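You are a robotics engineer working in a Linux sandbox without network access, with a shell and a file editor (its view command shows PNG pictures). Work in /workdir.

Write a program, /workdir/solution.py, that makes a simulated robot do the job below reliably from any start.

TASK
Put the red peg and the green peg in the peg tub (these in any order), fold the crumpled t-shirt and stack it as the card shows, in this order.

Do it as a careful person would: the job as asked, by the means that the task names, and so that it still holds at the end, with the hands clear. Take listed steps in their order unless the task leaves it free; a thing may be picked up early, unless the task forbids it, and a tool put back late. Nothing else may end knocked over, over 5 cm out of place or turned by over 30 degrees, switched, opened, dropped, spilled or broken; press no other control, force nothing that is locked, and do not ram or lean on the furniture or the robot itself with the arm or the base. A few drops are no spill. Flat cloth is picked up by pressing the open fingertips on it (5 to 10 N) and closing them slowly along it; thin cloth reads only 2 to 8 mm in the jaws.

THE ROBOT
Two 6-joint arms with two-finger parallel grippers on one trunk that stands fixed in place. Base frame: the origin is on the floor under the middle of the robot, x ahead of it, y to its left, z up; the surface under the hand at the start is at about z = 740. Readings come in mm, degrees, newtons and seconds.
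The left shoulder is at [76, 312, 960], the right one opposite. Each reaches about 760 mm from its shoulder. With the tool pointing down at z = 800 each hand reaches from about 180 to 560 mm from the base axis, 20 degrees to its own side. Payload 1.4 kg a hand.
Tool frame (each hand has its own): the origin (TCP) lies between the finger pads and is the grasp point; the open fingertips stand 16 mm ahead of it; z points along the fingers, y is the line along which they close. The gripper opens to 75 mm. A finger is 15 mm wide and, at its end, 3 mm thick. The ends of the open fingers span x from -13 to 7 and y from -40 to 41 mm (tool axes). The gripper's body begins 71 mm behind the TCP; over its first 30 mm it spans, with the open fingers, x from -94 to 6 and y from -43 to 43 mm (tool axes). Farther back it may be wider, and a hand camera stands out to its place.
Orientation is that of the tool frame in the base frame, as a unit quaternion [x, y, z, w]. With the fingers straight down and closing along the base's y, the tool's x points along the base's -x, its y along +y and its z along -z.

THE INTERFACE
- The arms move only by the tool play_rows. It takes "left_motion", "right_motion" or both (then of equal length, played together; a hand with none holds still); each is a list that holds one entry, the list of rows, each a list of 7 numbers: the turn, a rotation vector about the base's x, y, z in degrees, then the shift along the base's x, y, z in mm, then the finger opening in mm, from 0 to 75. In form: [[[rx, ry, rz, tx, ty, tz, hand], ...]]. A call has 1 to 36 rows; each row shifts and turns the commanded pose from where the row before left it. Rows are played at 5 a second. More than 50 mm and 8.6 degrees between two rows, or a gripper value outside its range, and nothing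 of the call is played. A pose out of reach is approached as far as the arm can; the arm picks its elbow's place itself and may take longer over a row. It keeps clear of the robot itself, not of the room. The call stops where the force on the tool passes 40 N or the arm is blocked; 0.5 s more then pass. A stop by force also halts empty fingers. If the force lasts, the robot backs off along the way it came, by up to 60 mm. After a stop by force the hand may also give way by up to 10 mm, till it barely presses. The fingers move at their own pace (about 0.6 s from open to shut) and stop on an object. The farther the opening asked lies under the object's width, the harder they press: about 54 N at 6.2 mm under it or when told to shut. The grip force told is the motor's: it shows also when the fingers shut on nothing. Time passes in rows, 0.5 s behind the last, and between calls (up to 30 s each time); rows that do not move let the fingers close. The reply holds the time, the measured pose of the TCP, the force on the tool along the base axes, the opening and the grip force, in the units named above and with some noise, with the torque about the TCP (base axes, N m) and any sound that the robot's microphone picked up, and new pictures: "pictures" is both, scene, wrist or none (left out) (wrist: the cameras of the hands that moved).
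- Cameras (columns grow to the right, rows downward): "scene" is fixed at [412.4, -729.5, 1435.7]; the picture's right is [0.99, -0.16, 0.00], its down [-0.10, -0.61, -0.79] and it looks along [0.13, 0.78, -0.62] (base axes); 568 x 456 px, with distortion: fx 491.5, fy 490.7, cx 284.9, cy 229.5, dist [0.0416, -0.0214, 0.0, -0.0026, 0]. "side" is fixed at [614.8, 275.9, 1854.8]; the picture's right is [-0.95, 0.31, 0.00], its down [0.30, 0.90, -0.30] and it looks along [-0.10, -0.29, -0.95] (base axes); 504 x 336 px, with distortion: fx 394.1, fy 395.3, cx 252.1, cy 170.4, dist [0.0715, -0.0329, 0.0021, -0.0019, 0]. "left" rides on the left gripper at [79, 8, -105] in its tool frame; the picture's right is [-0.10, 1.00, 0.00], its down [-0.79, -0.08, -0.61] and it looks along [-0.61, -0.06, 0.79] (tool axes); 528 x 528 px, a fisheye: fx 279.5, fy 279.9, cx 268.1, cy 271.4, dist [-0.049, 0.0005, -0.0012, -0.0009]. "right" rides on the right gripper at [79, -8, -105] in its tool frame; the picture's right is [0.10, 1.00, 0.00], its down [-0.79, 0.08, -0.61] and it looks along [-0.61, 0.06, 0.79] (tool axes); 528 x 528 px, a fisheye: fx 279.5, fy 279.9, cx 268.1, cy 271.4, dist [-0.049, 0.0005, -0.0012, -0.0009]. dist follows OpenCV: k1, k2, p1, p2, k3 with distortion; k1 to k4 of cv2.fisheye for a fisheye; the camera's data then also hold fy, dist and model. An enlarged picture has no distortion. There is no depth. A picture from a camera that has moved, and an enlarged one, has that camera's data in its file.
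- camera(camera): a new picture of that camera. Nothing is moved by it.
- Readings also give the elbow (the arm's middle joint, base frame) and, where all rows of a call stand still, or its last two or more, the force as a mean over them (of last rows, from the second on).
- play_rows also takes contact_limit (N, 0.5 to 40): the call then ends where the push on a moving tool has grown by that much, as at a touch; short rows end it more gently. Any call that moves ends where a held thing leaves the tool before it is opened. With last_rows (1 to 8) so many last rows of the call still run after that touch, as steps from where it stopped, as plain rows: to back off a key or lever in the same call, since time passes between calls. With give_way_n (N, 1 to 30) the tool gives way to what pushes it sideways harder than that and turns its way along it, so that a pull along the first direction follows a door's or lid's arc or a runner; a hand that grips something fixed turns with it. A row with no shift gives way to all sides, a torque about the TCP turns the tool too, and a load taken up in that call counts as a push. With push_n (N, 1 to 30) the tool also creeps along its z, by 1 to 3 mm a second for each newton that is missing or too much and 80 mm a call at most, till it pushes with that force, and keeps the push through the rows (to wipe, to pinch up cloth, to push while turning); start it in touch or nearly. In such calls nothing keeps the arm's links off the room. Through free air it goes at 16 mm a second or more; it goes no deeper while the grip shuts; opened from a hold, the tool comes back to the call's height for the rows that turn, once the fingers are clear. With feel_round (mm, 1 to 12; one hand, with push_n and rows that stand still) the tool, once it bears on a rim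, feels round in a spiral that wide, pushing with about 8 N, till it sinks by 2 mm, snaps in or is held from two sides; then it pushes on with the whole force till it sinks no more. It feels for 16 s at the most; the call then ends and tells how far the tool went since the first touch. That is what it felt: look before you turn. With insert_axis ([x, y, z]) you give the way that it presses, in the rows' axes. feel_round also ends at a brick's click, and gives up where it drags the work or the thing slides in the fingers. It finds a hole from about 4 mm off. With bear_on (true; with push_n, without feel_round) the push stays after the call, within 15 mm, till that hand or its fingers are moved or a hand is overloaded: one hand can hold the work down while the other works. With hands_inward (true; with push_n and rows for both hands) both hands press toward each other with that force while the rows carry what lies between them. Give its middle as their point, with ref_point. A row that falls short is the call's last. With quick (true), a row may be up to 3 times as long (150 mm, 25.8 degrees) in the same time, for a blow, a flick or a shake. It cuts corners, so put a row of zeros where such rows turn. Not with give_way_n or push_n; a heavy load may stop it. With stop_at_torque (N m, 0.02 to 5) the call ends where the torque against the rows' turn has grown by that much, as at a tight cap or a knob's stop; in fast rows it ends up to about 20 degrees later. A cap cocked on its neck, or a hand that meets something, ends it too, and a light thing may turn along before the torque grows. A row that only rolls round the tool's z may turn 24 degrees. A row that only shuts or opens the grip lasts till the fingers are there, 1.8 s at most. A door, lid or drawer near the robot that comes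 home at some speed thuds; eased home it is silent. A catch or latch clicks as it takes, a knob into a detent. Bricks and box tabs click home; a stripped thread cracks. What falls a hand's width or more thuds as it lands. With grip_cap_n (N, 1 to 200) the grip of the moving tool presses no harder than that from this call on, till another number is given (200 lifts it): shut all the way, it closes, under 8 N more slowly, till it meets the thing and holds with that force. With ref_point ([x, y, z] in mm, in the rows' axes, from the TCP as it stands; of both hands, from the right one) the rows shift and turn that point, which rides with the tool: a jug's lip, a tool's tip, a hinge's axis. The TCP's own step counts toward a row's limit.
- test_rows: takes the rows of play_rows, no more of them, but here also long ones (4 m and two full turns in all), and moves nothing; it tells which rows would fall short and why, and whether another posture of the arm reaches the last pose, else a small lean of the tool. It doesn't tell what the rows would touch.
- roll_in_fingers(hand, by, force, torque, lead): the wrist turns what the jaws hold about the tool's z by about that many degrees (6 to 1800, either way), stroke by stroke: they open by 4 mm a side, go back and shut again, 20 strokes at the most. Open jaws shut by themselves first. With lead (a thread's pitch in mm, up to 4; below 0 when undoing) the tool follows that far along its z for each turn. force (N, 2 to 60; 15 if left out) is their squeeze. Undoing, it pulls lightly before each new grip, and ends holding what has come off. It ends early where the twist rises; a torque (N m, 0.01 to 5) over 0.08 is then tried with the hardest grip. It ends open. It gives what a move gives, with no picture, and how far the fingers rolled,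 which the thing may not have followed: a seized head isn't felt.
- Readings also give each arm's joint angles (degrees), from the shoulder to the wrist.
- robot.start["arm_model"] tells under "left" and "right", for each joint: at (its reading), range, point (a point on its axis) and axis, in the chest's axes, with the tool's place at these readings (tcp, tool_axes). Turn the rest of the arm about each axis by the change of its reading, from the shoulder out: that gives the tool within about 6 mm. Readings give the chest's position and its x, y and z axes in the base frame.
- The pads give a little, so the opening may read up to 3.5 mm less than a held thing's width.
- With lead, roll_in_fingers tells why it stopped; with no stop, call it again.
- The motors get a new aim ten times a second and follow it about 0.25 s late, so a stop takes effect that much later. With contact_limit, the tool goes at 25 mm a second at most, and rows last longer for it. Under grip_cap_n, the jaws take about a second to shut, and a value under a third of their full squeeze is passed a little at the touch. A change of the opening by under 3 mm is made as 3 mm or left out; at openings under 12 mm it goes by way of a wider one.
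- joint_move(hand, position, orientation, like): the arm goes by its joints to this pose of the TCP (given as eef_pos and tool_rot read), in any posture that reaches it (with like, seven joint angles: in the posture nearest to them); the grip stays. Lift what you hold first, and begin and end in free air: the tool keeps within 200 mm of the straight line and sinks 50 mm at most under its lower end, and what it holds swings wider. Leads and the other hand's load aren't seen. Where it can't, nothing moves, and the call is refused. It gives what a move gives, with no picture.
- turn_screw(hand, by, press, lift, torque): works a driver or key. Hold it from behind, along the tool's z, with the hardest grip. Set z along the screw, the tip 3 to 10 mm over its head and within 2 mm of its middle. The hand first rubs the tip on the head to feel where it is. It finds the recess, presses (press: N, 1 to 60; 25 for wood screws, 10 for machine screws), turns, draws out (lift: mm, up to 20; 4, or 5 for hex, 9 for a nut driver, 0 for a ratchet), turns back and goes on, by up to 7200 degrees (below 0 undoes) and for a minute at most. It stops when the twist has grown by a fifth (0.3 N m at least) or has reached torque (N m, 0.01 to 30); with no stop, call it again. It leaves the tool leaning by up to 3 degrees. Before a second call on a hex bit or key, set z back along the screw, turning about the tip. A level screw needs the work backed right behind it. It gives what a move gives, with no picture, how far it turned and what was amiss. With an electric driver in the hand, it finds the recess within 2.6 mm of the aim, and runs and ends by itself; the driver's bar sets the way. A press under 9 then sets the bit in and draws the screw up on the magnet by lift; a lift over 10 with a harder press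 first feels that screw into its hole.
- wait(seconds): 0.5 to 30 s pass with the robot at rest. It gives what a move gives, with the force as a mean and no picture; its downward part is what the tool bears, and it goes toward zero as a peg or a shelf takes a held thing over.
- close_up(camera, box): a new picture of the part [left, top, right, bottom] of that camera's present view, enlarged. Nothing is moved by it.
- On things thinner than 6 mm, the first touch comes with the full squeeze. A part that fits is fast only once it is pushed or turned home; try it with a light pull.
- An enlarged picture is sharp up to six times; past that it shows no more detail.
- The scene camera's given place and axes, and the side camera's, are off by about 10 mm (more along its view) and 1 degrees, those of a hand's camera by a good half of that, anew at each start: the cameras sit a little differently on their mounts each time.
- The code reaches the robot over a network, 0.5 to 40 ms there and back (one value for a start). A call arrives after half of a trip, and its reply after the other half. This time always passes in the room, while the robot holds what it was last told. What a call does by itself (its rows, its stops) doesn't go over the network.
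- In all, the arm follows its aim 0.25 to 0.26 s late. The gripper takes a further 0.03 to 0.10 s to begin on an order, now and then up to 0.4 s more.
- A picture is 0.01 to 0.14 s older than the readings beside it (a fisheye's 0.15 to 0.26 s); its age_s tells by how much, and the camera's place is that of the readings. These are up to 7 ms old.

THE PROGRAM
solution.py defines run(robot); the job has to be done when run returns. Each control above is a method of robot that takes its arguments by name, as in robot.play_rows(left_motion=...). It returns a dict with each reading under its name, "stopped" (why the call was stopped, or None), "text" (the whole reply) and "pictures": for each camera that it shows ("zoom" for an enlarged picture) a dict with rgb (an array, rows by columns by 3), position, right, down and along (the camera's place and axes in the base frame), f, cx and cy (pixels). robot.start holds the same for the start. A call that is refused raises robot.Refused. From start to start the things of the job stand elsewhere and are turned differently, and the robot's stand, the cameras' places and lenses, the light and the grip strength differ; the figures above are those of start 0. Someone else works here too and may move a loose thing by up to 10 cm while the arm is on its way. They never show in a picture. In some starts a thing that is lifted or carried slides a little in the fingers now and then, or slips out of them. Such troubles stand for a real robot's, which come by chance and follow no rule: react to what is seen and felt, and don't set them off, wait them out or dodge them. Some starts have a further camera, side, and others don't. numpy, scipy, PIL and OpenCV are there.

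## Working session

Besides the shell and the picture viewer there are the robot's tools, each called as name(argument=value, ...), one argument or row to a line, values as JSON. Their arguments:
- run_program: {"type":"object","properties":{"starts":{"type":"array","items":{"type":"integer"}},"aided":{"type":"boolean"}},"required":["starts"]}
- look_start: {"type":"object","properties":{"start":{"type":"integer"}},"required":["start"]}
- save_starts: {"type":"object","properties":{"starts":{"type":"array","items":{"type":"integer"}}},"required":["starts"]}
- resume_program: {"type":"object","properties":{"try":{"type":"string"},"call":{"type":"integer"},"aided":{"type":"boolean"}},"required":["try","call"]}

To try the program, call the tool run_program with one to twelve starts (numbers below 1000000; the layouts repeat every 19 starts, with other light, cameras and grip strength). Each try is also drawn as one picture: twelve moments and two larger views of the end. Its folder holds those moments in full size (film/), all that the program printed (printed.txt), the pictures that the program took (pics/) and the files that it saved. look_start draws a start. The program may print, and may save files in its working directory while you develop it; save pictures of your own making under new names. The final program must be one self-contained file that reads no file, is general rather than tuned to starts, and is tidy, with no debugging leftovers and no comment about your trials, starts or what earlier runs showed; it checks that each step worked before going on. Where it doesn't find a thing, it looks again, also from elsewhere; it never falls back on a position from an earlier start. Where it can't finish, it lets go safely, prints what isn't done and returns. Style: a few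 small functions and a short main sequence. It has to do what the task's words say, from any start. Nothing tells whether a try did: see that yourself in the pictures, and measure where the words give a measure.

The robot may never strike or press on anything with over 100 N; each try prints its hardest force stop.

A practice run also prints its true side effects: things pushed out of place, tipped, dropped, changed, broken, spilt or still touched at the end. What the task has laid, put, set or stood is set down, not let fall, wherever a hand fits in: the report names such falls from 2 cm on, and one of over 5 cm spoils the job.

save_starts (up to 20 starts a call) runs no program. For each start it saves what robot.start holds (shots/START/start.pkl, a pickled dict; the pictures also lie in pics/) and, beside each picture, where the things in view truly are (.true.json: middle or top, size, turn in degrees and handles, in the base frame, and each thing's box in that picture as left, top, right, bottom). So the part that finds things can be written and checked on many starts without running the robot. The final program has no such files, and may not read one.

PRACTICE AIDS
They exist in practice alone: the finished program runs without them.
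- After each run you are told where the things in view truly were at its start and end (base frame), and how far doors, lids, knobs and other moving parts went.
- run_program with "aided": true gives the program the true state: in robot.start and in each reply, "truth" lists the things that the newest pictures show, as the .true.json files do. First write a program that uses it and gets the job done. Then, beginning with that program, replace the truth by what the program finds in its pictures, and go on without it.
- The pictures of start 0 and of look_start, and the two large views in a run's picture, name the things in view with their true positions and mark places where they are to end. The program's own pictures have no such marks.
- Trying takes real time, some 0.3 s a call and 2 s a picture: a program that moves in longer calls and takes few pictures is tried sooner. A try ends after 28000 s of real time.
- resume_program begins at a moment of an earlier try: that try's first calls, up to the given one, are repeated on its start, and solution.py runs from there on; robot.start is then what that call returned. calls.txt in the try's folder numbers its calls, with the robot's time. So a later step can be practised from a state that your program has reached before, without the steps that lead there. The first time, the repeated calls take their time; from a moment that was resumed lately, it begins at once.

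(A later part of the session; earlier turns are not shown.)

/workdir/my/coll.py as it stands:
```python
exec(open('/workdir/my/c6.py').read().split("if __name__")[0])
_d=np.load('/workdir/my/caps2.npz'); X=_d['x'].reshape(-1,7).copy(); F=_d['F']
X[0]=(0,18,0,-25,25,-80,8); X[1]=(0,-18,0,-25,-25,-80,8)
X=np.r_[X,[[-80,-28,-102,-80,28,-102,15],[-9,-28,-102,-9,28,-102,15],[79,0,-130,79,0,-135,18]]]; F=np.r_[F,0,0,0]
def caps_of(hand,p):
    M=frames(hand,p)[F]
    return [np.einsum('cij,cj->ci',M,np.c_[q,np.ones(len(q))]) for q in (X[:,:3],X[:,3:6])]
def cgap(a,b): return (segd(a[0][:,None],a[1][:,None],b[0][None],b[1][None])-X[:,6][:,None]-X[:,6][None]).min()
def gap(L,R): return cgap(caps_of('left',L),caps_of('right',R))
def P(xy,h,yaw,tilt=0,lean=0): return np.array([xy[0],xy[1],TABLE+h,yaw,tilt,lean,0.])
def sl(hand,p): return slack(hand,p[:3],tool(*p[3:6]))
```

```bash
cd /workdir; cat my/spread.py my/shirt.py
```

```text
# ---------------------------------------------------------------- spreading the shirt

TWIST = {'left': (-50, 33), 'right': (-100, 100)}
SIDES = {'left': 1, 'right': -1}
TRAILS = {'left': ((-420, 540), (-690, 545), (-400, 275), (-115, 22)), 'right': ((-330, 540), (-100, 545), (-135, 460), (-380, 240), (-625, 22))}
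NEAR_FOLD, SHOULDER = -93.0, 110.0
LEAST_AREA = 18000.0
PATIENCE = 520.0
LAY = ((597, 385), (592, 339), (509, 248), (399, 138), (262, 14))
TURN_IN = ((12, -4, 22), (45, -10, 36), (82, -14, 22), (100, -15, 4))


def see_shirt(rig, blocks, height=3):
    view = rig.overview('right')
    snap(rig, None, view, blocks)  # dev
    return Shirt(view, blocks, height)


def moved(waypoint, x=0.0, y=0.0, z=0.0, grip=None):
    return np.r_[waypoint[:3] + (x, y, z), waypoint[3:6], waypoint[6] if grip is None else grip]


def grasp_pose(hand, edge, inward, bite, opening, blocks):
    """The waypoint from which the fingers gather a bite of cloth from its edge, or None if it is out of reach."""
    xy = edge + (bite - opening / 2) * inward
    turned = stance(hand, at(xy, -4), heading(inward) + 90, 0.4, blocks, leans=(0,))[1]
    return turned and pose(xy, 0, *turned, grip=opening)


def free_y(blocks, x):
    """How far to the left the table is free, up to an x."""
    return min(block.corners()[:, 1].min() for block in blocks if block.corners()[:, 0].min() < x)


def holds(rig, hand, least=0.7):
    return least < rig.width(hand) < 20


def pinch(rig, spots, press):
    """Presses the open fingertips on the cloth at these waypoints and closes them along it; an arm that reaches far is soft, and presses deeper."""
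    log('pinch', spots)  # dev
    if rig.go({hand: [moved(spot, z=36), moved(spot, z=2)] for hand, spot in spots.items()}, [220, 60]):
        depth = {hand: np.clip(press * (length(spot[:2] - BASE[hand][:2]) / 470) ** 2, 11, 22) for hand, spot in spots.items()}
        low = {hand: moved(spot, z=max(rig.tip(hand)[2] - spot[2], 0) - depth[hand]) for hand, spot in spots.items()}
        steps = ((2, None), (0.8, None), (-1.6, 0), (-0.4, 0), (0.8, 0))
        if not rig.go({hand: [moved(spot, z=by, grip=grip) for by, grip in steps] for hand, spot in low.items()}, [70, 6.5, 6.5, 6.5, 6.5]):
            rig.grip(spots, 0)


def take(rig, hands, spot_for, hover=130, least=0.7):
    """Pinches the cloth with each hand, biting and pressing deeper where one came up with too little; spot_for gives the waypoints."""
    if not rig.dash({hand: moved(spot_for(hand, 0), z=hover) for hand in hands}):
        return False
    empty = hands
    for deeper in (0, 12, 24):
        spots = {hand: spot_for(hand, deeper) for hand in empty}
        if any(spot is None for spot in spots.values()):
            break
        if deeper:
            rig.let_go(empty, 40, rise=36)
        pinch(rig, spots, 11 + deeper / 2)
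        if not (empty := [hand for hand in hands if not holds(rig, hand, least)]):
            return True
    rig.let_go(hands, 40, rise=hover - 20)
    return False


def take_edges(rig, edges, blocks, bite, opening):
    """Pinches the cloth at edges (a place on the outline and the way into the cloth), if the hands get there."""
    def spot_for(hand, deeper):
        return grasp_pose(hand, *edges[hand], bite + deeper, min(OPEN, opening + deeper), blocks)

    spots = {hand: spot_for(hand, 0) for hand in edges}
    return (all(spot is not None for spot in spots.values()) and rig.can({hand: [moved(spot, z=130), moved(spot, z=2)] for hand, spot in spots.items()})
            and take(rig, edges, spot_for))


def carry(rig, steps, gap, left_y, speed=220):
    """Takes both hands, abreast and a gap apart, through steps (x, height); the tools turn with the line between them."""
    turned = wrap(90 - heading(rig.aim['left'] - rig.aim['right']))
    places = {hand: [((x, y), height) for x, height in steps] for hand, y in zip(BASE, (left_y, left_y - gap))}
    return rig.go({hand: [pose(xy, height, bearing(hand, xy) + np.clip(rig.aim[hand][3] + turned - bearing(hand, xy), *TWIST[hand])) for xy, height in places[hand]]
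                   for hand in BASE}, speed)


def stretch(rig, height, left_y):
    """Lifts the shirt by both hands to a height and draws them apart till it is taut; gives the gap between them, or None."""
    gap = length(rig.aim['left'][:2] - rig.aim['right'][:2]) - 20
    rig.go({hand: moved(rig.aim[hand], z=70) for hand in BASE})
    while carry(rig, [(420, height)], gap, left_y):
        lag = gap - (rig.tip('left') - rig.tip('right'))[1]
        log('stretch', round(gap), round(lag), np.round(rig.last['left_force']), np.round(rig.last['right_force']))  # dev
        if lag > 9 or gap > 480:
            return gap - 2.5 * max(lag - 6, 0)
        gap += 25


def spread_out(rig, ends, blocks, far=595, left_y=-160):
    """Hangs the shirt from two places and lays it down toward the robot; tells whether the hands got hold of it."""
    if not take_edges(rig, ends, blocks, 36, 46):
        return False
    gap = stretch(rig, 440, left_y)
    laid = gap and carry(rig, [(far + share * (258 - far), height) for share, height in ((0, 440), (0.074, 360), (0.55, 180), (1, 20))], gap, left_y)
    rig.let_go(BASE, 44, None if laid else 60)
    return True


def string_out(rig, shirt, tips, side, blocks):
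    """Hangs the shirt from the first of the tips in reach and trails it over the table, so that this tip ends up at one side and the corner farthest from it at the other; tells whether the hand got hold of it."""
    in_reach = (edge for edge in map(shirt.edge, tips) if grasp_pose('right', *edge, 42, 60, blocks) is not None)
    if not any(take_edges(rig, {'right': edge}, blocks, 42, 60) for edge in itertools.islice(in_reach, 4)):
        return False
    path = [pose((340, y), height, bearing('right', (340, y))) for y, height in TRAILS[side]]
    laid = rig.go({'right': [moved(rig.aim['right'], z=140), *path]})
    rig.let_go(['right'], 50, None if laid else 60)
    return True


def turn_over(rig, shirt, flat, hem, blocks):
    """Hangs the shirt from a hem corner and the shoulder of the same side, so that this side falls in, and lays it down the other way up; tells whether the hands got hold of it."""
    shoulder = flat.place((SHOULDER, shirt.sides(flat, [SHOULDER], 0)[0, 1]))
    if not take_edges(rig, {'left': hem, 'right': (shoulder, -flat.axes[1])}, blocks, 26, 36):
        return False
    left_y = min(-110, free_y(blocks, 480) - 60)
    gap = stretch(rig, 400, left_y)
    log('turn', hem, shoulder, gap and round(gap))  # dev
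    laid = gap and carry(rig, LAY, gap - 12, left_y, 200) and rig.go({'left': [moved(rig.aim['left'], *step) for step in TURN_IN]}, 140)
    rig.let_go(BASE, 32, None if laid else 60)
    return True


def flip_over(rig, shirt, blocks):
    """Hangs the shirt from its far side and lays it down the other way up; tells whether there was room and the hands got hold of it."""
    in_reach = shirt.places[length(shirt.places - BASE['left'][:2]) < 590]
    if not len(in_reach) or free_y(blocks, 600) < -110:
        return False
    return spread_out(rig, {'left': shirt.edge(in_reach[(in_reach @ way(45)).argmax()]), 'right': shirt.edge(shirt.tips(way(-45))[0])}, blocks, 550, -205)


def ready_to_fold(shirt, flat):
    """Whether the shirt lies smooth and face down, with its near side turned in at the right place."""
    shoulder, waist, far = shirt.sides(flat, range(300, 400, 20))[:, 0], shirt.sides(flat, range(60, 300, 40))[:, 0], shirt.sides(flat, range(30, 220, 30))[:, 1]
    log('near', shirt.sides(flat, range(20, 420, 40)).T.astype(int).tolist(), shirt.sides(flat, range(-90, 150, 20), 0).T.astype(int).tolist())  # dev
    return not shirt.shows_print and np.all(abs(shoulder - NEAR_FOLD) < 23) and np.all(abs(waist - NEAR_FOLD) < 30) and np.all(abs(far - 160) < 16)


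def next_hold(shirt, shape, flat, last):
    """The tips to string the shirt out by, the best first, and the side to take that tip to; the aim is a hem corner at the left and the opposite sleeve at the right."""
    if last == 'flipped':
        return shirt.tips(way(45)), 'left'
    tips = shirt.tips(way(-90 * SIDES[last] if last in SIDES else -50))
    if shape in ('yokeless', 'flat' if shirt.shows_print else 'mirrored'):
        return [shirt.hem_corner(flat, 1 if shirt.shows_print else -1), *tips], 'left'
    if last not in SIDES and shirt.area < 60000:
        return shirt.tips(way(-90)), 'left'
    if last == 'spread' and tips[0][0] < HOLD_LINE:
        return shirt.tips(way(0)), 'left'
    return tips, 'right'


def lay_face_down(rig, blocks):
    """Spreads the shirt by its ends till it lies face down with its near side in; gives it and where it lies, or None if it isn't to be had.

    It comes down without a pleat only if it was strung out face up, so a shirt that came down badly is first flipped."""
    last = None
    while rig.last['time_s'] < PATIENCE and (shirt := see_shirt(rig, blocks)).area > LEAST_AREA:
        shape, misfit, flat = shirt.recognise()
        misfit += FORCE.pop() if FORCE and last == 'turned' else 0  # dev
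        if shape == 'flat' and misfit < 0.033 and ready_to_fold(shirt, flat):
            return shirt, flat
        ends = {hand: shirt.edge(shirt.tips(way(90 * side))[0]) for hand, side in SIDES.items()}
        tips, side = next_hold(shirt, shape, flat, last)
        if shape == 'diagonal' and last != 'flipped' and turn_over(rig, shirt, flat, ends['left'], blocks):
            last = 'turned'
        elif (last == 'turned' or shape == 'flat' and last not in SIDES and not shirt.shows_print) and flip_over(rig, shirt, blocks):
            last = 'flipped'
        elif last in SIDES and length(ends['left'][0] - ends['right'][0]) > 420 and spread_out(rig, ends, blocks):
            last = 'spread'
        elif string_out(rig, shirt, tips, side, blocks):
            last = side
        else:
            return None
        log('did', last)  # dev


# ---------------------------------------------------------------- seeing the shirt

WORK = Grid((100, -800), (800, 400), 2.0)
HALF = np.array([(158, 0), (164, 256), (205, 250), (235, 340), (139, 397), (53, 438), (0, 420)])
WHOLE = np.r_[HALF, HALF[-2::-1] * (-1, 1)]
YOKELESS_HALF = np.array([(152, 0), (160, 210), (245, 265), (240, 295), (150, 300), (0, 312)])
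SHAPES = {'flat': (WHOLE, -90), 'diagonal': (WHOLE, -38), 'mirrored': (WHOLE, 38), 'yokeless': (np.r_[YOKELESS_HALF, YOKELESS_HALF[::-1] * (-1, 1)], 180)}
FAR_SLEEVE = ((150, 235), (300, 235), (300, 460), (125, 460))
HOLD_LINE = 325.0
CLEAR_OF_HOLD = WORK.points()[..., 0] > HOLD_LINE


class Flat:
    """Where the shirt lies if it is flat. Its own axes: u from its middle to the left of the way it faces, v from its hem."""

    def __init__(self, x):
        self.x, self.facing = x, wrap(x[2])
        self.axes = np.array([way(x[2] + 90), way(x[2])])
        self.hem = x[:2] - 215 * self.axes[1]

    def place(self, uv):
        return self.hem + np.asarray(uv) @ self.axes

    def own(self, xy):
        return (xy - self.hem) @ self.axes.T


class Shirt:
    """The loose shirt as a view shows it."""

    def __init__(self, view, blocks, height=3):
        rgb, seen = view.above(WORK, height)
        masks = colours(rgb)
        for block in blocks:
            seen &= ~ndimage.binary_dilation(block.cover(view, WORK), iterations=6)
        parts, count = ndimage.label(ndimage.binary_opening(ndimage.binary_closing(masks['cloth'] & seen, iterations=2)))
        self.mask = ndimage.binary_fill_holes(parts == np.argmax([0, *ndimage.sum(masks['yellow'], parts, range(1, count + 1))])) & (count > 0)
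        self.evidence = np.where(self.mask, 1, np.where(seen & ~masks['dark'], -1, -0.3))
        self.places = WORK.xy(np.argwhere(self.mask))
        self.area = len(self.places) * WORK.cell ** 2
        self.shows_print = (self.mask & masks['teal']).sum() * WORK.cell ** 2 > 100

    def around(self, place):
        return self.places[length(self.places - place) < 40]

    def edge(self, place):
        """A place on the outline, and the way from there into the cloth."""
        return place, unit(self.around(place).mean(0) - place)

    def bluntness(self, place):
        """The share of a place's surroundings that is cloth."""
        return len(self.around(place)) * WORK.cell ** 2 / (np.pi * 40 ** 2)

    def tips(self, toward):
        """The corners of the outline, those farthest in a direction and the sharp ones first."""
        return sorted(hull(self.places), key=lambda place: 200 * self.bluntness(place) - place @ toward)

    def fit(self, outline, guess, region):
        """The share of the cloth in a region that doesn't match an outline, and where near a guess that matches best."""
        evidence = self.evidence * region
        flat = Flat(climb(lambda x: evidence[WORK.fill(Flat(x).place(outline))].sum(), guess, (15, 15, 8)))
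        return (WORK.fill(flat.place(outline)) != self.mask)[region].sum() / max(1, (self.mask & region).sum()), flat

    def recognise(self):
        """The name of the shape that it lies in (None if it is none of the known ones), how ill it fits, and where."""
        found = [(0.115, None, None)]
        for shape, (outline, facing) in SHAPES.items():
            misfit, flat = self.fit(outline, np.r_[320, self.places[:, 1].mean(), facing], CLEAR_OF_HOLD)
            if shape == 'flat':
                misfit, flat = self.fit(outline, flat.x, CLEAR_OF_HOLD & ~WORK.fill(flat.place(FAR_SLEEVE)))
            if self.area > 83000 and flat.x[0] > 240 and abs(wrap(flat.facing - facing)) < 22:
                found.append((misfit, shape, flat))
        misfit, shape, flat = min(found, key=lambda fit: fit[0])
        log('fit', shape, flat and flat.x, '%.3f' % misfit, self.shows_print, self.area)  # dev
        return shape, misfit, flat

    def hem_corner(self, flat, side):
        """The outline's corner at the hem, on the side of high (1) or low (-1) u."""
        gaps = length(self.places - flat.place((158 * side, 0)))
        near = self.places[gaps < gaps.min() + 70]
        return near[(flat.own(near) @ (side, -1)).argmax()]

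    def sides(self, flat, vs, axis=1):
        """The lowest and the highest u of the outline at each of these v, or with axis 0 the other way round."""
        own = flat.own(self.places)
        return np.array([np.percentile(band, (0, 100)) if len(band := own[abs(own[:, axis] - v) < 4, 1 - axis]) else (0, 0) for v in vs])
```

```bash
cd /workdir; cat my/fold.py my/rig.py
```

```text
# ---------------------------------------------------------------- folding

AT_HEM = {'left': (-115, 12, 0), 'right': (-68, -6, 0)}
HEM_UP = {'left': (-120, 18, 10), 'right': (-68, -6, 0)}
OVER_THE_FOLD = ((0, 0.96), (0.7, 0.55), (1, 0.12))
FOLDED = np.array([(-96, 100), (96, 100), (96, 325), (-96, 325)])
STRIP_WIDTH = 180.0


def flip(rig, hand, edge, end, blocks, tug=(0, 0)):
    """Turns a flap over, so that a place on its edge comes to lie at end; a tug on the way down draws the rest of it in."""
    if take_edges(rig, {hand: (edge, unit(end - edge))}, blocks, 22, 30):
        spot, radius = rig.aim[hand], length(end - edge) / 2
        rig.go({hand: [pose(spot[:2] + share * (end - spot[:2]) + pull * np.array(tug), max(18, height * radius), spot[3], (1 - share) * spot[4])
                       for share, height, pull in ((0.12, 0.42, 0), (0.5, 0.85, 0.4), (0.85, 0.55, 1), (1, 0, 0))]}, 150)
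        rig.let_go([hand], 30)


def fold_sides(rig, shirt, flat, blocks):
    """Turns the far side in by its sleeve, and then the hem's corners that haven't followed; gives the strip if its sides are straight."""
    near, reach = np.median(shirt.sides(flat, range(160, 300, 20))[:, 0]), shirt.sides(flat, [325])[0, 1]
    folds = {'left': near, 'right': np.clip(near + STRIP_WIDTH + 5, 86, 98)}
    log('far', folds, round(reach))  # dev
    flip(rig, 'right', flat.place((reach, 325)), flat.place((2 * folds['right'] + 10 - reach, 340)), blocks, 25 * flat.axes[1])
    shirt = see_shirt(rig, blocks)
    for hand in ('right', 'left'):
        side = -SIDES[hand]
        u, v = flat.own(shirt.hem_corner(flat, side))
        log('strip', shirt.sides(flat, range(20, 420, 40)).T.astype(int).tolist(), hand, round(u), round(v))  # dev
        if side * (u - folds[hand]) > 14:
            rig.dash({other(hand): PARK[other(hand)]})
            flip(rig, hand, flat.place((u, v + 15)), flat.place((2 * folds[hand] - 10 * side - u, 10)), blocks)
            shirt = see_shirt(rig, blocks)
    log('strip', shirt.sides(flat, range(20, 420, 40)).T.astype(int).tolist())  # dev
    sides = shirt.sides(flat, range(40, 390, 20))
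    log('straight', abs(sides - np.median(sides, 0)).max().round(), abs(np.diff(sides) - STRIP_WIDTH).max().round())  # dev
    return shirt if np.all(abs(sides - np.median(sides, 0)) < 26) and np.all(abs(np.diff(sides) - STRIP_WIDTH) < 28) else None


def take_hem(rig, strip, flat):
    """Takes the two corners of the strip's hem, the near one with the left hand."""
    def spot_for(hand, deeper):
        side, inset = -SIDES[hand], 9 + deeper / 2.5
        v = strip.sides(flat, middle + side * np.array([15, 35, 55]), 0)[:, 0].max()
        u = strip.sides(flat, [v + 20])[0, int(side > 0)]
        return pose(flat.place((u - side * (inset - 1), v + inset)), 0, *AT_HEM[hand], grip=36 + deeper)

    middle = flat.own(strip.places)[:, 0].mean()
    rig.dash({'left': moved(spot_for('left', 0), -10, 100, 130), 'right': moved(spot_for('right', 0), 40, 0, 150)})
    return take(rig, BASE, spot_for, 80)


def fold_in_half(rig, strip, flat, blocks):
    """Lifts the hem, draws the strip along by it till its collar is in reach of both hands, looks where that is and lays the hem on the shoulders; gives the place of the fold."""
    if not take_hem(rig, strip, flat):
        return None
    held = {hand: flat.own(rig.tip(hand)[:2]) for hand in BASE}
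    outline, middle = flat.own(hull(strip.places)), np.mean(list(held.values()), 0)
    drawn = np.array([415, min(50, free_y(blocks, 490) + 80)]) - flat.place(middle)
    laid = rig.go({hand: [pose(flat.place(uv) + share * drawn, height, *HEM_UP[hand]) for share, height in ((0.1, 50), (1, 170))] for hand, uv in held.items()}, 140)
    if laid:
        view = rig.look('right')
        snap(rig, 'drawn', view, blocks)  # dev
        beyond = WORK.points()[..., 1] < rig.tip('right')[1] - 210
        misfit, now = Shirt(view, blocks).fit(outline, flat.x + np.r_[drawn - 65 * flat.axes[1], 0], beyond)
        shift = strip.sides(flat, range(300, 400, 20)).mean() - middle[0]
        crease = (outline[:, 1].max() - 76) / 2
        log('half', held, drawn, flat.x, now.x, '%.3f' % misfit, round(shift), round(crease))  # dev
        laid = rig.go({hand: [pose(now.place((u + shift, crease + along * (crease - v))), height * crease, *HEM_UP[hand]) for along, height in OVER_THE_FOLD]
                       for hand, (u, v) in held.items()}, 140)
    rig.let_go(BASE, 34, None if laid else 60, 55)
    rig.dash({'left': PARK['left']})
    return now.place((middle[0] + shift, crease + 25)) if laid else None


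def look_down(rig, hand, xy, yaw):
    """A view from above a place."""
    rig.dash({hand: pose(xy, 275, yaw, grip=OPEN), other(hand): PARK[other(hand)]})
    return rig.look(hand)


def see_packet(rig, fold, blocks):
    """The folded shirt and where it lies, if it is square and of the pile's width."""
    view = look_down(rig, 'right', fold + (15, -30), -25)
    snap(rig, 'packet', view, blocks)  # dev
    shirt = Shirt(view, blocks, 18)
    if shirt.area < LEAST_AREA:
        return None
    misfit, flat = shirt.fit(FOLDED, np.r_[shirt.places.mean(0), -95], shirt.mask | True)
    width = np.median(np.diff(shirt.sides(flat, range(130, 290, 20))))
    log('packet', fold, flat.x, '%.3f' % misfit, round(width), shirt.sides(flat, range(110, 330, 30)).T.astype(int).tolist(), shirt.sides(flat, range(-75, 76, 30), 0).T.astype(int).tolist())  # dev
    return (shirt, flat) if misfit < 0.2 and abs(width - STRIP_WIDTH - 10) < 24 else None


# ---------------------------------------------------------------- stacking

PILE_TOP = 42.0
STACKED = (229, 189, 52, 0)
SUN, SUN_TO_COLLAR = (-2, 4), 115.0
STROKE = ((95, 4, 220), (46, 4, 100), (47.2, OPEN, 6.5), (48.4, OPEN, 6.5), (49.6, OPEN, 6.5), (95, OPEN, 200))
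PAT = ((100, 20, 220), (34, 20, 80), (100, 20, 200))
SMOOTHING = ((-55, 0, 0, STROKE), (5, 0, 0, STROKE), (60, 0, 0, STROKE), *((ahead, aside, -90, PAT) for ahead, aside in ((-90, -70), (-90, 70), (-96, 28), (-96, -28), (-50, -74), (-50, 74))))


def see_pile(rig, pile):
    view = look_down(rig, 'left', pile.centre, 0)
    snap(rig, 'pile', view, [pile])  # dev
    return view


def print_on(view, pile, height):
    """Where the sun and the waves of the topmost print lie, in the pile's axes."""
    found = ([own for own in map(pile.own, blobs(agreed([view], colour, height), 600)) if length(own.mean(0)) < 125] for colour in ('red', 'teal'))
    return [max(blots, key=len, default=np.empty((0, 2))) for blots in found]


def take_fold(rig, packet, flat):
    """Takes all layers of the folded shirt at the middle of its fold with the left hand; gives how far it reaches from there, or None."""
    u = packet.sides(flat, range(130, 220, 20)).mean()
    v = np.median(packet.sides(flat, u + np.array([-20, 0, 20]), 0)[:, 0])
    rig.dash({'right': PARK['right']})
    if take(rig, ['left'], lambda hand, deeper: pose(flat.place((u, v + 14 + deeper / 2)), 0, flat.facing + 90, grip=44 + deeper), 110, 2.9):
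        log('held', flat.own(rig.tip('left')[:2]), round(u), round(v), np.percentile(flat.own(packet.places)[:, 1], 99))  # dev
        return np.percentile(flat.own(packet.places)[:, 1], 99) - flat.own(rig.tip('left')[:2])[1]


def over(pile, ahead, aside, height, yaw, grip=0):
    """A waypoint over the pile; near the robot the hand leans away from it."""
    xy = np.maximum(pile.place((ahead, aside)), (186, -np.inf))
    back = max(0, 182 + abs(way(yaw)) @ (79, 43) - xy[0]) / 2
    return pose(xy, height, pile.facing + yaw, *back * way(yaw) * (-1, 1), grip)


def roll_onto(rig, pile, reach):
    """Drags the shirt by its fold out over the pile and rolls it back onto it; its collar end stays down all the way, which keeps the flaps shut."""
    held, top = rig.aim['left'], PILE_TOP
    out = ((-15, -75, 0.76 * reach, -5), (0, 0, top + 0.68 * reach, -25), (55, 40, top + 0.72 * reach, -65), (130, 32, top + 0.72 * reach, -90),
           (100 + 0.5 * reach, 24, top + 0.68 * reach, -90), (128 + 0.6 * reach, 22, 0.75 * reach, -90))
    back = ((165, 19, 0.88 * reach), (90, 13, 0.86 * reach), (20, 7, 0.76 * reach), (-55, 2, 112), (101 - reach, 0, top + 18))
    rolled = rig.go({'left': [moved(held, 0, 5, 70), moved(held, -15, 25, 0.68 * reach), *(over(pile, *step) for step in out)]}, 180) and holds(rig, 'left')
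    glance(rig, 'far')  # dev
    rolled = rolled and rig.go({'left': [over(pile, *step, -90) for step in back]}, 180) and holds(rig, 'left')
    glance(rig, 'laid')  # dev
    rig.let_go(['left'], 34, None if rolled else 80, 60)
    return rolled


def smooth(rig, pile):
    """Spreads the stacked shirt's front out by opening the fingers on it, and pats its fold down."""
    for ahead, aside, yaw, steps in SMOOTHING:
        if not rig.go({'left': [over(pile, ahead, aside, height, yaw, grip) for height, grip, _ in steps]}, [step[2] for step in steps]):
            rig.let_go(['left'], 20, rise=60)
        glance(rig, 'smooth') if ahead >= 60 or steps is PAT else 0  # dev


def lies_square(view, pile):
    """Whether the shirt covers the pile edge on edge, with its print, and so its collar, straight and in the middle."""
    sun, waves = print_on(view, pile, STACKED[2])
    cloth = min(map(pile.own, blobs(agreed([view], 'cloth', STACKED[2]), LEAST_AREA)), key=lambda own: length(own.mean(0)), default=[])
    if not (len(sun) and len(waves) and len(cloth)):
        return False
    low, high = np.percentile(cloth - (3, 1), (0.2, 99.8), 0)
    overhang = np.array([-low, high]) - np.array(STACKED[:2]) / 2
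    offset, skew = sun.mean(0) - SUN, wrap(2 * spread(waves)[0] + 180) / 2
    collar = offset[1] + SUN_TO_COLLAR * np.radians(skew)
    log('over', overhang.round().tolist(), 'sun', offset, 'skew', round(skew), 'collar', round(collar))  # dev
    return overhang.max() < 19 and overhang.sum(0).max() < 22 and np.all(abs(offset) < (18, 22)) and abs(collar) < 21 and abs(skew) < 7


def stack(rig, fold, blocks):
    """Turns the folded shirt over onto the pile and smooths it; tells whether it lies square there, with its print as wide as a flat one, or None if it wasn't taken."""
    view = see_pile(rig, blocks[0])
    pile = blocks[0] = find_pile([view]) or blocks[0]
    flat_waves = len(print_on(view, pile, PILE_TOP)[1])
    packet = see_packet(rig, fold, blocks)
    reach = packet and take_fold(rig, *packet)
    if not reach:
        return None
    if not roll_onto(rig, pile, reach):
        return False
    lies_square(see_pile(rig, pile), pile)  # dev
    smooth(rig, pile)
    view = see_pile(rig, pile)
    log('smooth', lies_square(view, pile), '%.2f' % (len(print_on(view, pile, STACKED[2])[1]) / max(1, flat_waves)))  # dev
    log(thing(rig.last, 'yellow t-shirt'), thing(rig.last, 'folded yellow t-shirt'))  # dev
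    return len(print_on(view, pile, STACKED[2])[1]) > 1.06 * flat_waves and lies_square(view, pile)


def fetch(rig, blocks):
    """Brings the shirt from the pile, or from beside it, to the free part of the table; tells whether the hand got hold of it."""
    pile = blocks[0]
    beside = agreed([see_pile(rig, pile)], 'yellow', 15) & (pile.distance(MAP.points()[..., :2]) > 45) & (MAP.points()[..., 0] < 600)
    spot = over(pile, -20, 0, PILE_TOP + 8, -90, 50)
    spot = over(pile, *FETCH_AT, 50)  # dev
    if (places := max(blobs(beside, 6000), key=len, default=None)) is not None:
        xy = places[length(places - BASE['left'][:2]).argsort()[len(places) // 8]]
        spot = grasp_pose('left', xy, unit(places.mean(0) - xy), 40, 60, blocks)
    log('fetch', places is not None and len(places) * 4, spot)  # dev
    if spot is None or not take(rig, ['left'], lambda hand, deeper: moved(spot, grip=spot[6] + deeper / 2)):
        return False
    laid = rig.go({'left': [moved(rig.aim['left'], z=150), *(pose((350, y), height, bearing('left', (350, y))) for y, height in ((spot[1], 420), (-170, 420), (-220, 50)))]})
    glance(rig, 'fetched')  # dev
    rig.let_go(['left'], 50, None if laid else 80)
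    return True


# ---------------------------------------------------------------- the two arms

def pose(xy, height, yaw, tilt=0.0, lean=0.0, grip=0.0):
    """A waypoint: the place of the fingertips, the turn of the tool and the opening."""
    return np.array([xy[0], xy[1], TABLE + height, yaw, tilt, lean, grip], float)


def other(hand):
    return 'left' if hand == 'right' else 'right'


def motion(rows, first=0):
    """As many rows as one call takes."""
    return {hand + '_motion': [np.array(r[first:first + 36]).tolist()] for hand, r in rows.items()}


class Rig:
    """Moves the fingertips along waypoints and takes pictures whose pose is known."""

    def __init__(self, robot):
        self.robot, self.last = robot, robot.start
        self.errors = {hand: np.zeros(12) for hand in BASE}
        self.sent, self.aim, self.hidden, self.table = {}, {}, {}, None
        for hand in BASE:
            self.settle(hand, OPEN)

    def settle(self, hand, grip):
        """Takes the place where the hand is as its aim."""
        self.sent[hand] = self.read(hand)
        pos, rot = bent(hand, *self.sent[hand], self.errors[hand])
        yaw, tilt, lean = Rot.from_matrix(rot @ tool(0)).as_euler('ZYX', degrees=True)
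        self.aim[hand] = np.r_[pos + rot @ TIP, bearing(hand, pos) + wrap(yaw - bearing(hand, pos)), -tilt, lean, grip]

    def read(self, hand):
        return np.array(self.last[hand + '_eef_pos']), Rot.from_quat(self.last[hand + '_tool_rot']).as_matrix()

    def tip(self, hand):
        pos, rot = bent(hand, *self.read(hand), self.errors[hand])
        return pos + rot @ TIP

    def width(self, hand):
        return self.last[hand + '_grip_width']

    def order(self, hand, waypoint):
        """The pose that the motors must read to bring the fingertips to a waypoint."""
        tip, rot = bent(hand, waypoint[:3], tool(*waypoint[3:6]), -self.errors[hand])
        rot = within_reach(hand, tip, rot)
        return tip - rot @ TIP, rot

    def step(self, hand, pos, rot):
        return np.r_[Rot.from_matrix(rot @ self.sent[hand][1].T).as_rotvec(degrees=True), pos - self.sent[hand][0]]

    def rows(self, goals, speed, quick):
        """Rows that take the hands from their aims to the goals together."""
        limits = np.array([min(speed / 5, 120 if quick else 44), 25 if quick else 8.3])
        gaps = [goals[hand] - self.aim[hand] for hand in goals]
        count = int(np.ceil(max(1, *(length(gap[:3]) / limits[0] for gap in gaps), *(length(gap[3:6]) / limits[1] for gap in gaps))))
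        rows = {hand: [] for hand in goals}
        for share in np.arange(1, count + 1) / count:
            waypoints = {hand: self.aim[hand] + share * gap for hand, gap in zip(goals, gaps)}
            orders = {hand: self.order(hand, waypoint) for hand, waypoint in waypoints.items()}
            parts = int(np.ceil(max(1, *(length(self.step(hand, *order)[:3]) / limits[1] for hand, order in orders.items()))))
            for left in range(parts, 0, -1):
                for hand, order in orders.items():
                    step = np.round(self.step(hand, *order) / left, 1)
                    self.sent[hand] = self.sent[hand][0] + step[3:], turn(step[:3]) @ self.sent[hand][1]
                    rows[hand].append([*step, waypoints[hand][6]])
        self.aim.update({hand: goal.copy() for hand, goal in goals.items()})
        return rows

    def play(self, rows, **options):
        """Plays rows in as many calls as they need; tells whether all were played."""
        for first in range(0, len(next(iter(rows.values()))), 36):
            self.last = self.robot.play_rows(**motion(rows, first), **options)
            report(self, rows, first)  # dev
            short = bool(self.last['stopped']) or 'out of reach' in self.last['text']
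            if short:
                for hand in rows:
                    self.settle(hand, rows[hand][first:first + 36][-1][6])
                return False
        return True

    def plan(self, paths, speed, quick):
        """Rows that take each hand through its waypoints, leg by leg together."""
        paths = {hand: np.atleast_2d(path) for hand, path in paths.items()}
        legs = [self.rows({hand: path[min(i, len(path) - 1)] for hand, path in paths.items()}, pace, quick)
                for i, pace in enumerate(np.broadcast_to(speed, max(map(len, paths.values()))))]
        return {hand: [row for leg in legs for row in leg[hand]] for hand in paths}

    def go(self, paths, speed=240.0, **options):
        return self.play(self.plan(paths, speed, options.get('quick')), **options)

    def can(self, paths):
        """Whether the arms would get through their waypoints, clear of each other."""
        kept = dict(self.sent), dict(self.aim)
        rows = self.plan(paths, 600, True)
        self.sent, self.aim = kept
        text = self.robot.test_rows(**motion(rows))['text']
        log('can', text[:170])  # dev
        return 'fall short' not in text

    def grip(self, hands, opening):
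        """Opens or shuts the fingers where they are."""
        for _ in range(2):
            if self.go({hand: np.r_[self.aim[hand][:6], opening] for hand in hands}):
                return

    def let_go(self, hands, opening, height=None, rise=110):
        """Opens the fingers, after sinking straight down to a height if one is given, and lifts the hands clear."""
        if height is not None:
            self.go({hand: np.r_[self.aim[hand][:2], TABLE + height, self.aim[hand][3:]] for hand in hands}, 160)
        self.go({hand: [np.r_[self.aim[hand][:6] + (0, 0, up, 0, 0, 0), opening] for up in (1.2, 2.4, 3.6, rise)] for hand in hands}, [6.5, 6.5, 6.5, 220])

    def shot(self, hand):
        return hand, self.read(hand), self.robot.camera(camera=hand)['pictures'][hand]

    def look(self, hand):
        self.last = self.robot.wait(seconds=0.5)
        return locate(self.shot(hand), self.hidden[hand] & (self.width(hand) > 60), self.errors[hand], self.table)

    def dash(self, paths):
        """A quick move of empty hands through free air."""
        return self.go(paths, 450, quick=True)

    def draw_in(self):
        """Draws both hands in toward their shoulders before they swing to the front, clear of anything beside the table."""
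        self.go({hand: [pose(BASE[hand][:2] + 190 * way(angle), 260, angle, 30, grip=OPEN) for angle in (bearing(hand, self.aim[hand]), 0)] for hand in BASE})

    def tour(self):
        """Shots of the table from many poses of both hands."""
        shots = []
        for poses in SURVEY:
            self.go({hand: np.r_[p, OPEN] for hand, p in zip(BASE, poses)})
            shots += [self.shot(hand) for hand in BASE]
        return shots

    def survey(self):
        """Views of the whole table; the first time it learns the errors of both arms from them."""
        shots = self.tour()
        if self.table is not None:
            return [locate(shot, self.hidden[shot[0]], self.errors[shot[0]], self.table) for shot in shots]
        masks = {hand: finger_mask([View(shot[2]) for shot in shots if shot[0] == hand]) for hand in BASE}
        self.hidden = {hand: ndimage.binary_dilation(mask, iterations=3) for hand, mask in masks.items()}
        self.errors, views = calibrate(shots, self.hidden, {hand: finger_tips(mask) for hand, mask in masks.items()})
        self.table = chart(views)
        return views

    def overview(self, hand):
        """A view from high above, with the other hand out of the way."""
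        self.dash({other(hand): PARK[other(hand)], hand: OVERVIEW[hand]})
        return self.look(hand)


SURVEY = [((300, 260, 980, -10, 0, 0), (330, -150, 980, 20, 0, 0)),
          ((430, 230, 920, 10, 0, 0), (430, -330, 920, -20, 0, 0)),
          ((480, 130, 940, -30, 12, 0), (440, -420, 950, -70, 0, 0)),
          ((350, 130, 930, -80, 0, 0), (480, -200, 930, 50, 8, 0)),
          ((335, 110, 1110, -140, -17, 18), (400, -400, 960, 60, 0, 0)),
          ((260, 300, 980, -30, 0, 0), (300, -215, 1090, 140, -20, -13))]
OVERVIEW = {'left': np.r_[SURVEY[-2][0], OPEN], 'right': np.r_[SURVEY[-1][1], OPEN]}
PARK = {'left': pose((235, 295), 220, -10, grip=OPEN), 'right': pose((280, -450), 220, -10, grip=OPEN)}
```

```bash
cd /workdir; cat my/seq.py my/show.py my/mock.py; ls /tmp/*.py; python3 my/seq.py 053
```

```text
"""seq.py RUNS: state/action sequences"""
import sys,glob,re,ast,numpy as np,pickle
exec(''.join(open(f'/workdir/my/{n}.py').read() for n in ('kin','see')))
N=['H1','H2','S1','S2','N']
G=Grid((150,-720),(700,0),4) if 0 else None
for run in sys.argv[1].split(','):
  for d in sorted(glob.glob(f'/workdir/runs/{run}_start*'),key=lambda s:int(s.split('start')[-1])):
    try: L=open(d+'/log.txt').read().split('\n')
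    except: continue
    out=[]; pts=None; pin=False
    for l in L:
        if m:=re.match(r'## (\d+) look .*?(\[\[.*)',l): pts=np.array(ast.literal_eval(m[2])); k=int(m[1]); pin=True
        elif l.startswith('fit') and pts is not None:
            w=l.split(); sh=w[1]; ar=float(w[-1]); pr=w[-2]=='True'; mis=w[-3]
            out.append(f" {k}:{'-' if sh=='None' else sh[:4].upper()}{'+' if pr else ''}{ar/1000:.0f}"+(f"/{mis[2:]}" if sh=='flat' else '')+(f"z{pts[1,2]-740}" if sh=='diagonal' else ''))
        elif l.startswith('pinch') and pin and pts is not None:
            pin=False; hs=re.findall(r"'(left|right)': array\(\[([^\]]*)\]",l); t=[]
            for h,a in hs:
                p=np.array([float(x) for x in a.split(',')[:2]]); dd=np.linalg.norm(pts[:,:2]-p,axis=1); t.append(N[dd.argmin()] if dd.min()<60 else '?')
            out.append('('+','.join(t)+')')
        elif l.startswith('far {'): out.append(' FOLD')
        elif l.startswith('held'): out.append(' STACK'); break
    print(run,d.split('start')[-1],''.join(out))
import sys,glob,pickle
exec(''.join(open(f'/workdir/my/{n}.py').read() for n in ('kin','see')))
sys.path.insert(0,'/workdir/my'); import cam
def view_of(d):
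    v=View.__new__(View); vars(v).update(d); return v
def draw(f,G,key='view',mask=True):
    d=pickle.load(open(f,'rb')); v=view_of(d[key]); im=v.above(G,float(__import__('os').environ.get('H',3)))[0]
    im=np.ascontiguousarray(im[::-1,::-1]); px=lambda q:tuple(np.int32(np.array(G.shape)-1-G.cells(q))[::-1].tolist())
    if d.get('truth'):
        t=d['truth']
        for n,q in zip(('H1','H2','S1','S2','N'),t['own_corners']+[t['neck']]):
            cv2.circle(im,px(q),2,(255,0,255),-1); cv2.putText(im,n,px(q),0,.4,(0,0,255),1)
    for line in d.get('lines',[]):
        cv2.polylines(im,[np.array([px(q) for q in line])],False,(0,255,255),1)
    for q in d.get('marks',[]): cv2.drawMarker(im,px(q),(255,255,255),0,8)
    return im
if __name__=='__main__':
    cell=float(sys.argv[1]); cols=int(sys.argv[2]); import os; G=Grid(*eval(os.environ.get("G","(140,-700),(700,160)")),cell)
    fs=[f for p in sys.argv[3:] for f in sorted(glob.glob(p))]
    fs=[f for f in fs if 'view' in pickle.load(open(f,'rb'))]
    cam.sheet([draw(f,G) for f in fs],cols,'/workdir/my/a.png',[f.split('start')[1].split('/')[0]+' '+f.split('/')[-1][1:-4] for f in fs])
"""python3 my/mock.py 'expr' view-globs... : dry run of solution.py pieces with saved views"""
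import sys,glob,pickle,os
os.makedirs('/tmp/mock_start16',exist_ok=True); os.chdir('/tmp/mock_start16'); os.system('rm -f *')
C={}; exec(open("/workdir/my/coll.py").read(),C)
exec(open('/workdir/solution.py').read())
def view_of(d):
    v=View.__new__(View); vars(v).update(d); return v
files=[f for p in sys.argv[2:] for f in sorted(glob.glob('/workdir/'+p))]
class Mock:
    def __init__(s):
        s.start=pickle.load(open('/workdir/shots/16/start.pkl','rb')); s.r=dict(s.start); s.t=0
    def play_rows(s,left_motion=None,right_motion=None,**k):
        r=s.r=dict(s.r,stopped=None,text=''); n=len((left_motion or right_motion)[0]); worst=99; where=None
        assert not(left_motion and right_motion) or len(left_motion[0])==len(right_motion[0])
        for i in range(n):
            P={}
            for h,m in (('left',left_motion),('right',right_motion)):
                if m:
                    row=np.array(m[0][i]); lim=3 if k.get('quick') else 1
                    assert length(row[:3])<=8.6*lim and length(row[3:6])<=50*lim and 0<=row[6]<=75,(h,row)
                    r[h+'_eef_pos']=np.array(r[h+'_eef_pos'])+row[3:6]; r[h+'_tool_rot']=(Rot.from_rotvec(row[:3],degrees=True)*Rot.from_quat(r[h+'_tool_rot'])).as_quat(); r[h+'_grip_width']=max(row[6],WIDTH)
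                R=Rot.from_quat(r[h+'_tool_rot']).as_matrix(); tip=r[h+'_eef_pos']+R@TIP
                if m and slack(h,tip,R)<0: r['text']+=' SLACK %s %d %s %.0f'%(h,i,np.int32(tip),slack(h,tip,R))
                y,t,l=Rot.from_matrix(R@tool(0)).as_euler('ZYX',degrees=True); P[h]=np.r_[tip,y,-t,l,0]
            g=C['gap'](P['left'],P['right']); where=(i,np.int32(P['left']),np.int32(P['right'])) if g<worst else where; worst=min(worst,g)
        if worst<32: r['text']+=' GAP %.0f %s %s %s'%(worst,*where)
        s.t+=n/5+.5; r['time_s']=s.t; return r
    def test_rows(s,**k):
        kept,t=dict(s.r),s.t; r=s.play_rows(**k,quick=True); s.r,s.t=kept,t
        return {'text':'fall short' if 'GAP -' in r['text'] else 'ok'}
    def wait(s,seconds): s.t+=seconds; return s.r
    def camera(s,camera): return {}
WIDTH=3.5
class Done(Exception): pass
def look(self,hand):
    if not files: raise Done
    d=pickle.load(open(files.pop(0),'rb')); return view_of(d['view'])
Rig.look=look; keep=lambda *a,**k:None
robot=Mock(); rig=Rig(robot); rig.dash(PARK)
blocks=[Block((335,381),3,PILE),Block((601,369),-85,TUB)]
try: exec(sys.argv[1])
except Done: pass
/tmp/a.py
/tmp/cov.py
/tmp/dr.py
/tmp/e.py
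/tmp/e2.py
/tmp/e3.py
/tmp/e4.py
/tmp/e5.py
/tmp/e6.py
/tmp/e7.py
/tmp/e8.py
/tmp/g.py
/tmp/last.py
/tmp/lat.py
/tmp/pin.py
/tmp/pl.py
/tmp/pv2.py
/tmp/s10.py
/tmp/sh.py
/tmp/t.py
/tmp/t0.py
053 20  1:-31(H1) 2:-44(S1) 3:-+76(H1,S1) 4:DIAG+100z4(H1,?) 5:FLAT111/029 FOLD(S1) 8:-77(?) 9:-50(H1,?) 12:-36(?) 13:-52(N,H2) 14:FLAT117/068(?,H1) 15:-+105(?) 16:-+67(?,H1) 17:-+75(H2) 18:-49(S2,H2) 21:-24(?) 22:-+56(H2) 23:-+63(N,H2) 24:-+64(S1)
053 21  1:-31(?) 2:-42(S1) 3:-+47(H1) 4:-53(S1) 5:-56(S2,S1) 6:YOKE120(H1) 7:-54(H1,S1) 8:DIAG84z17(H1,?) 9:FLAT100/060(H2,S1) 10:-+114(H1) 11:-+65(H1,?) 12:DIAG+89z1(H1,?) 13:FLAT111/014 FOLD(S1) STACK
053 24  1:-31(?) 2:-+45(S1) 3:-+53(H1,S1) 4:DIAG+94z2(H1,?) 5:FLAT115/021 FOLD(S1) 8:-76(?) 9:-60(H1,?) 10:-65(N) 11:-+62(H2,N) 12:FLAT+85/056(H1) 13:-61(H1,S1) 14:DIAG+108z2(H1,?) 15:FLAT120/012 FOLD(S1) STACK
053 25  1:-30(?) 2:-41(?) 3:-60(H1,?) 4:-57(S1) 5:-+60(?,?) 6:FLAT+86/100(N) 7:-56(N,H2) 8:FLAT93/103(S2,H1) 9:-+124(N) 10:-+64(N,H1) 11:-+74(H2) 12:-+68(N,H2) 13:FLAT+85/085(S2) 14:-64(S2,H2) 15:MIRR+118(S1) 16:-+53(H1,S1) 17:DIAG+108z2(H1,?) 18:FLAT117/012(?,S1) 19:FLAT+110/086(?)
053 26  1:-32(?) 2:-48(S1) 3:-63(S2,S1) 4:YOKE109(H1) 5:-60(H1,S1) 6:DIAG95z19(H1,?) 7:FLAT103/055(S1) 8:-+57(S2,S1) 9:YOKE107(H1) 10:-58(H1,S1) 11:DIAG97z12(H1,?) 12:FLAT110/069(S1) 13:-55(H1,S1) 14:DIAG90z12(H1,?) 15:FLAT114/054(S1) 16:-58(H1) 17:-55(S1,H1) 18:MIRR101(H1) 19:-+65(H1,?) 20:-+83(S1) 21:-51(H1,S1)
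053 29  1:-33(?) 2:-48(S1) 3:-+64(H1,S1) 4:DIAG+94z4(H1,?) 5:FLAT109/030(H2,S1) 6:FLAT+120/111(H1) 7:-+72(H1,S1) 8:DIAG+100z2(H1,?) 9:FLAT106/031 FOLD(S1) 15:-40(N) 16:-+57(?,H1) 17:-+83(H2) 18:-78(S2,H2) 19:MIRR95(H2) 20:-60(H2,S2) 21:DIAG107z25(H2,?) 22:FLAT+104/030(H1,S2) 23:FLAT128/028(H2,N) 24:FLAT+83/035(?)
053 30  1:-31(?) 2:-+43(S1) 3:-+59(S2,S1) 4:YOKE103(H1) 5:-57(H1,S1) 6:DIAG97z18(H1,?) 7:FLAT102/049(H2,S1) 8:FLAT+126/043(H1) 9:-+68(H1,S1) 10:DIAG+98z4(H1,?) 11:FLAT114/016 FOLD(S1) STACK
053 32  1:-31(H1) 2:-50(S1) 3:-+73(H1,S1) 4:DIAG+96z1(H1,?) 5:FLAT110/031(?,S1) 6:DIAG+115z6(S2) 7:-+60(S2,H2) 8:MIRR+106(S1) 9:-80(H1,S1) 10:DIAG+105z2(H1,?) 11:FLAT113/020(?,S1) 12:DIAG+99z5(H1) 13:-+63(H1,S1) 14:DIAG+102z2(H1,?) 15:FLAT113/033 FOLD(S1) 18:FLAT98/065(S1) 19:-54(H1,S1) 20:DIAG86z8(H1,?)
053 33  1:-31(?) 2:-+45(S1) 3:-58(H1,S1) 4:DIAG+98z1(H1,?) 5:FLAT113/013 FOLD(S1) STACK
053 35  1:-32(H1) 2:-+41(S1) 3:-55(S2,S1) 4:YOKE103(H1) 5:-75(H1,S1) 6:DIAG92z9(H1,?) 7:-86(H2,S1) 8:FLAT+125/058(H1) 9:-+58(H1,N) 10:-+80(S1) 11:-58(S2,S1) 12:YOKE104(H1) 13:-67(H1,S1) 14:DIAG89z11(H1,?) 15:FLAT98/040(H2,S1) 16:FLAT+124/057(H1) 17:-+57(H1,N) 18:-+83(S1) 19:-65(H1,S1) 20:DIAG94z6(H1,?) 21:FLAT105/024(H2,S1)
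053 36  1:-32(?) 2:-+50(S1) 3:-+67(S2,S1) 4:YOKE105(H1) 5:-56(H1,S1) 6:DIAG88z17(H1,H2) 7:FLAT101/098(H2,S1) 8:FLAT+120/060(H1) 9:-+55(H1,?) 10:-+83(H2) 11:FLAT87/056(H2,S2) 12:DIAG110z2(H2,?) 13:FLAT+113/026(H1,S2) 14:-105(H2) 15:-66(H2,?) 16:-91(N) 17:-65(H2,N) 18:FLAT+99/044(H1) 19:-+66(H1,S1) 20:DIAG+104z5(H1,?) 21:FLAT+101/037(H2,S1)
053 37  1:-31(H1) 2:-+53(S1) 3:-+60(H1,S1) 4:-+66(H2) 5:-73(H2,?) 6:DIAG88z2(H2,?) 7:FLAT+119/015(?,S2) 8:FLAT111/055(H2,N) 9:-88(H1) 10:-+68(?,N) 11:-+95(?) 12:-+58(?) 13:-+77(H2,?) 14:DIAG+88z2(H2,?) 15:FLAT+122/010(?,S2) 16:FLAT101/036(H2,N) 17:FLAT+113/033(H1) 18:-+65(H1,?) 19:DIAG+96z3(H1,?) 20:FLAT109/021(?,S1)
```

```bash
cd /workdir; R=runs/053_start; H=3 G="(150,-760),(680,0)" python3 my/show.py 3 6 ${R}20/k1[567]_look* ${R}25/k09_look* ${R}25/k1[01]_look* ${R}35/k0[89]_look* ${R}35/k10_look* ${R}35/k1[678]_look* ${R}36/k0[89]_look* ${R}36/k10_look* ${R}37/k09_look* ${R}37/k1[01]_look* ${R}21/k1[012]_look* ${R}29/k0[678]_look* ${R}30/k0[89]_look* ${R}30/k10_look* ${R}37/k1[789]_look*
```

```text
(no output)
```

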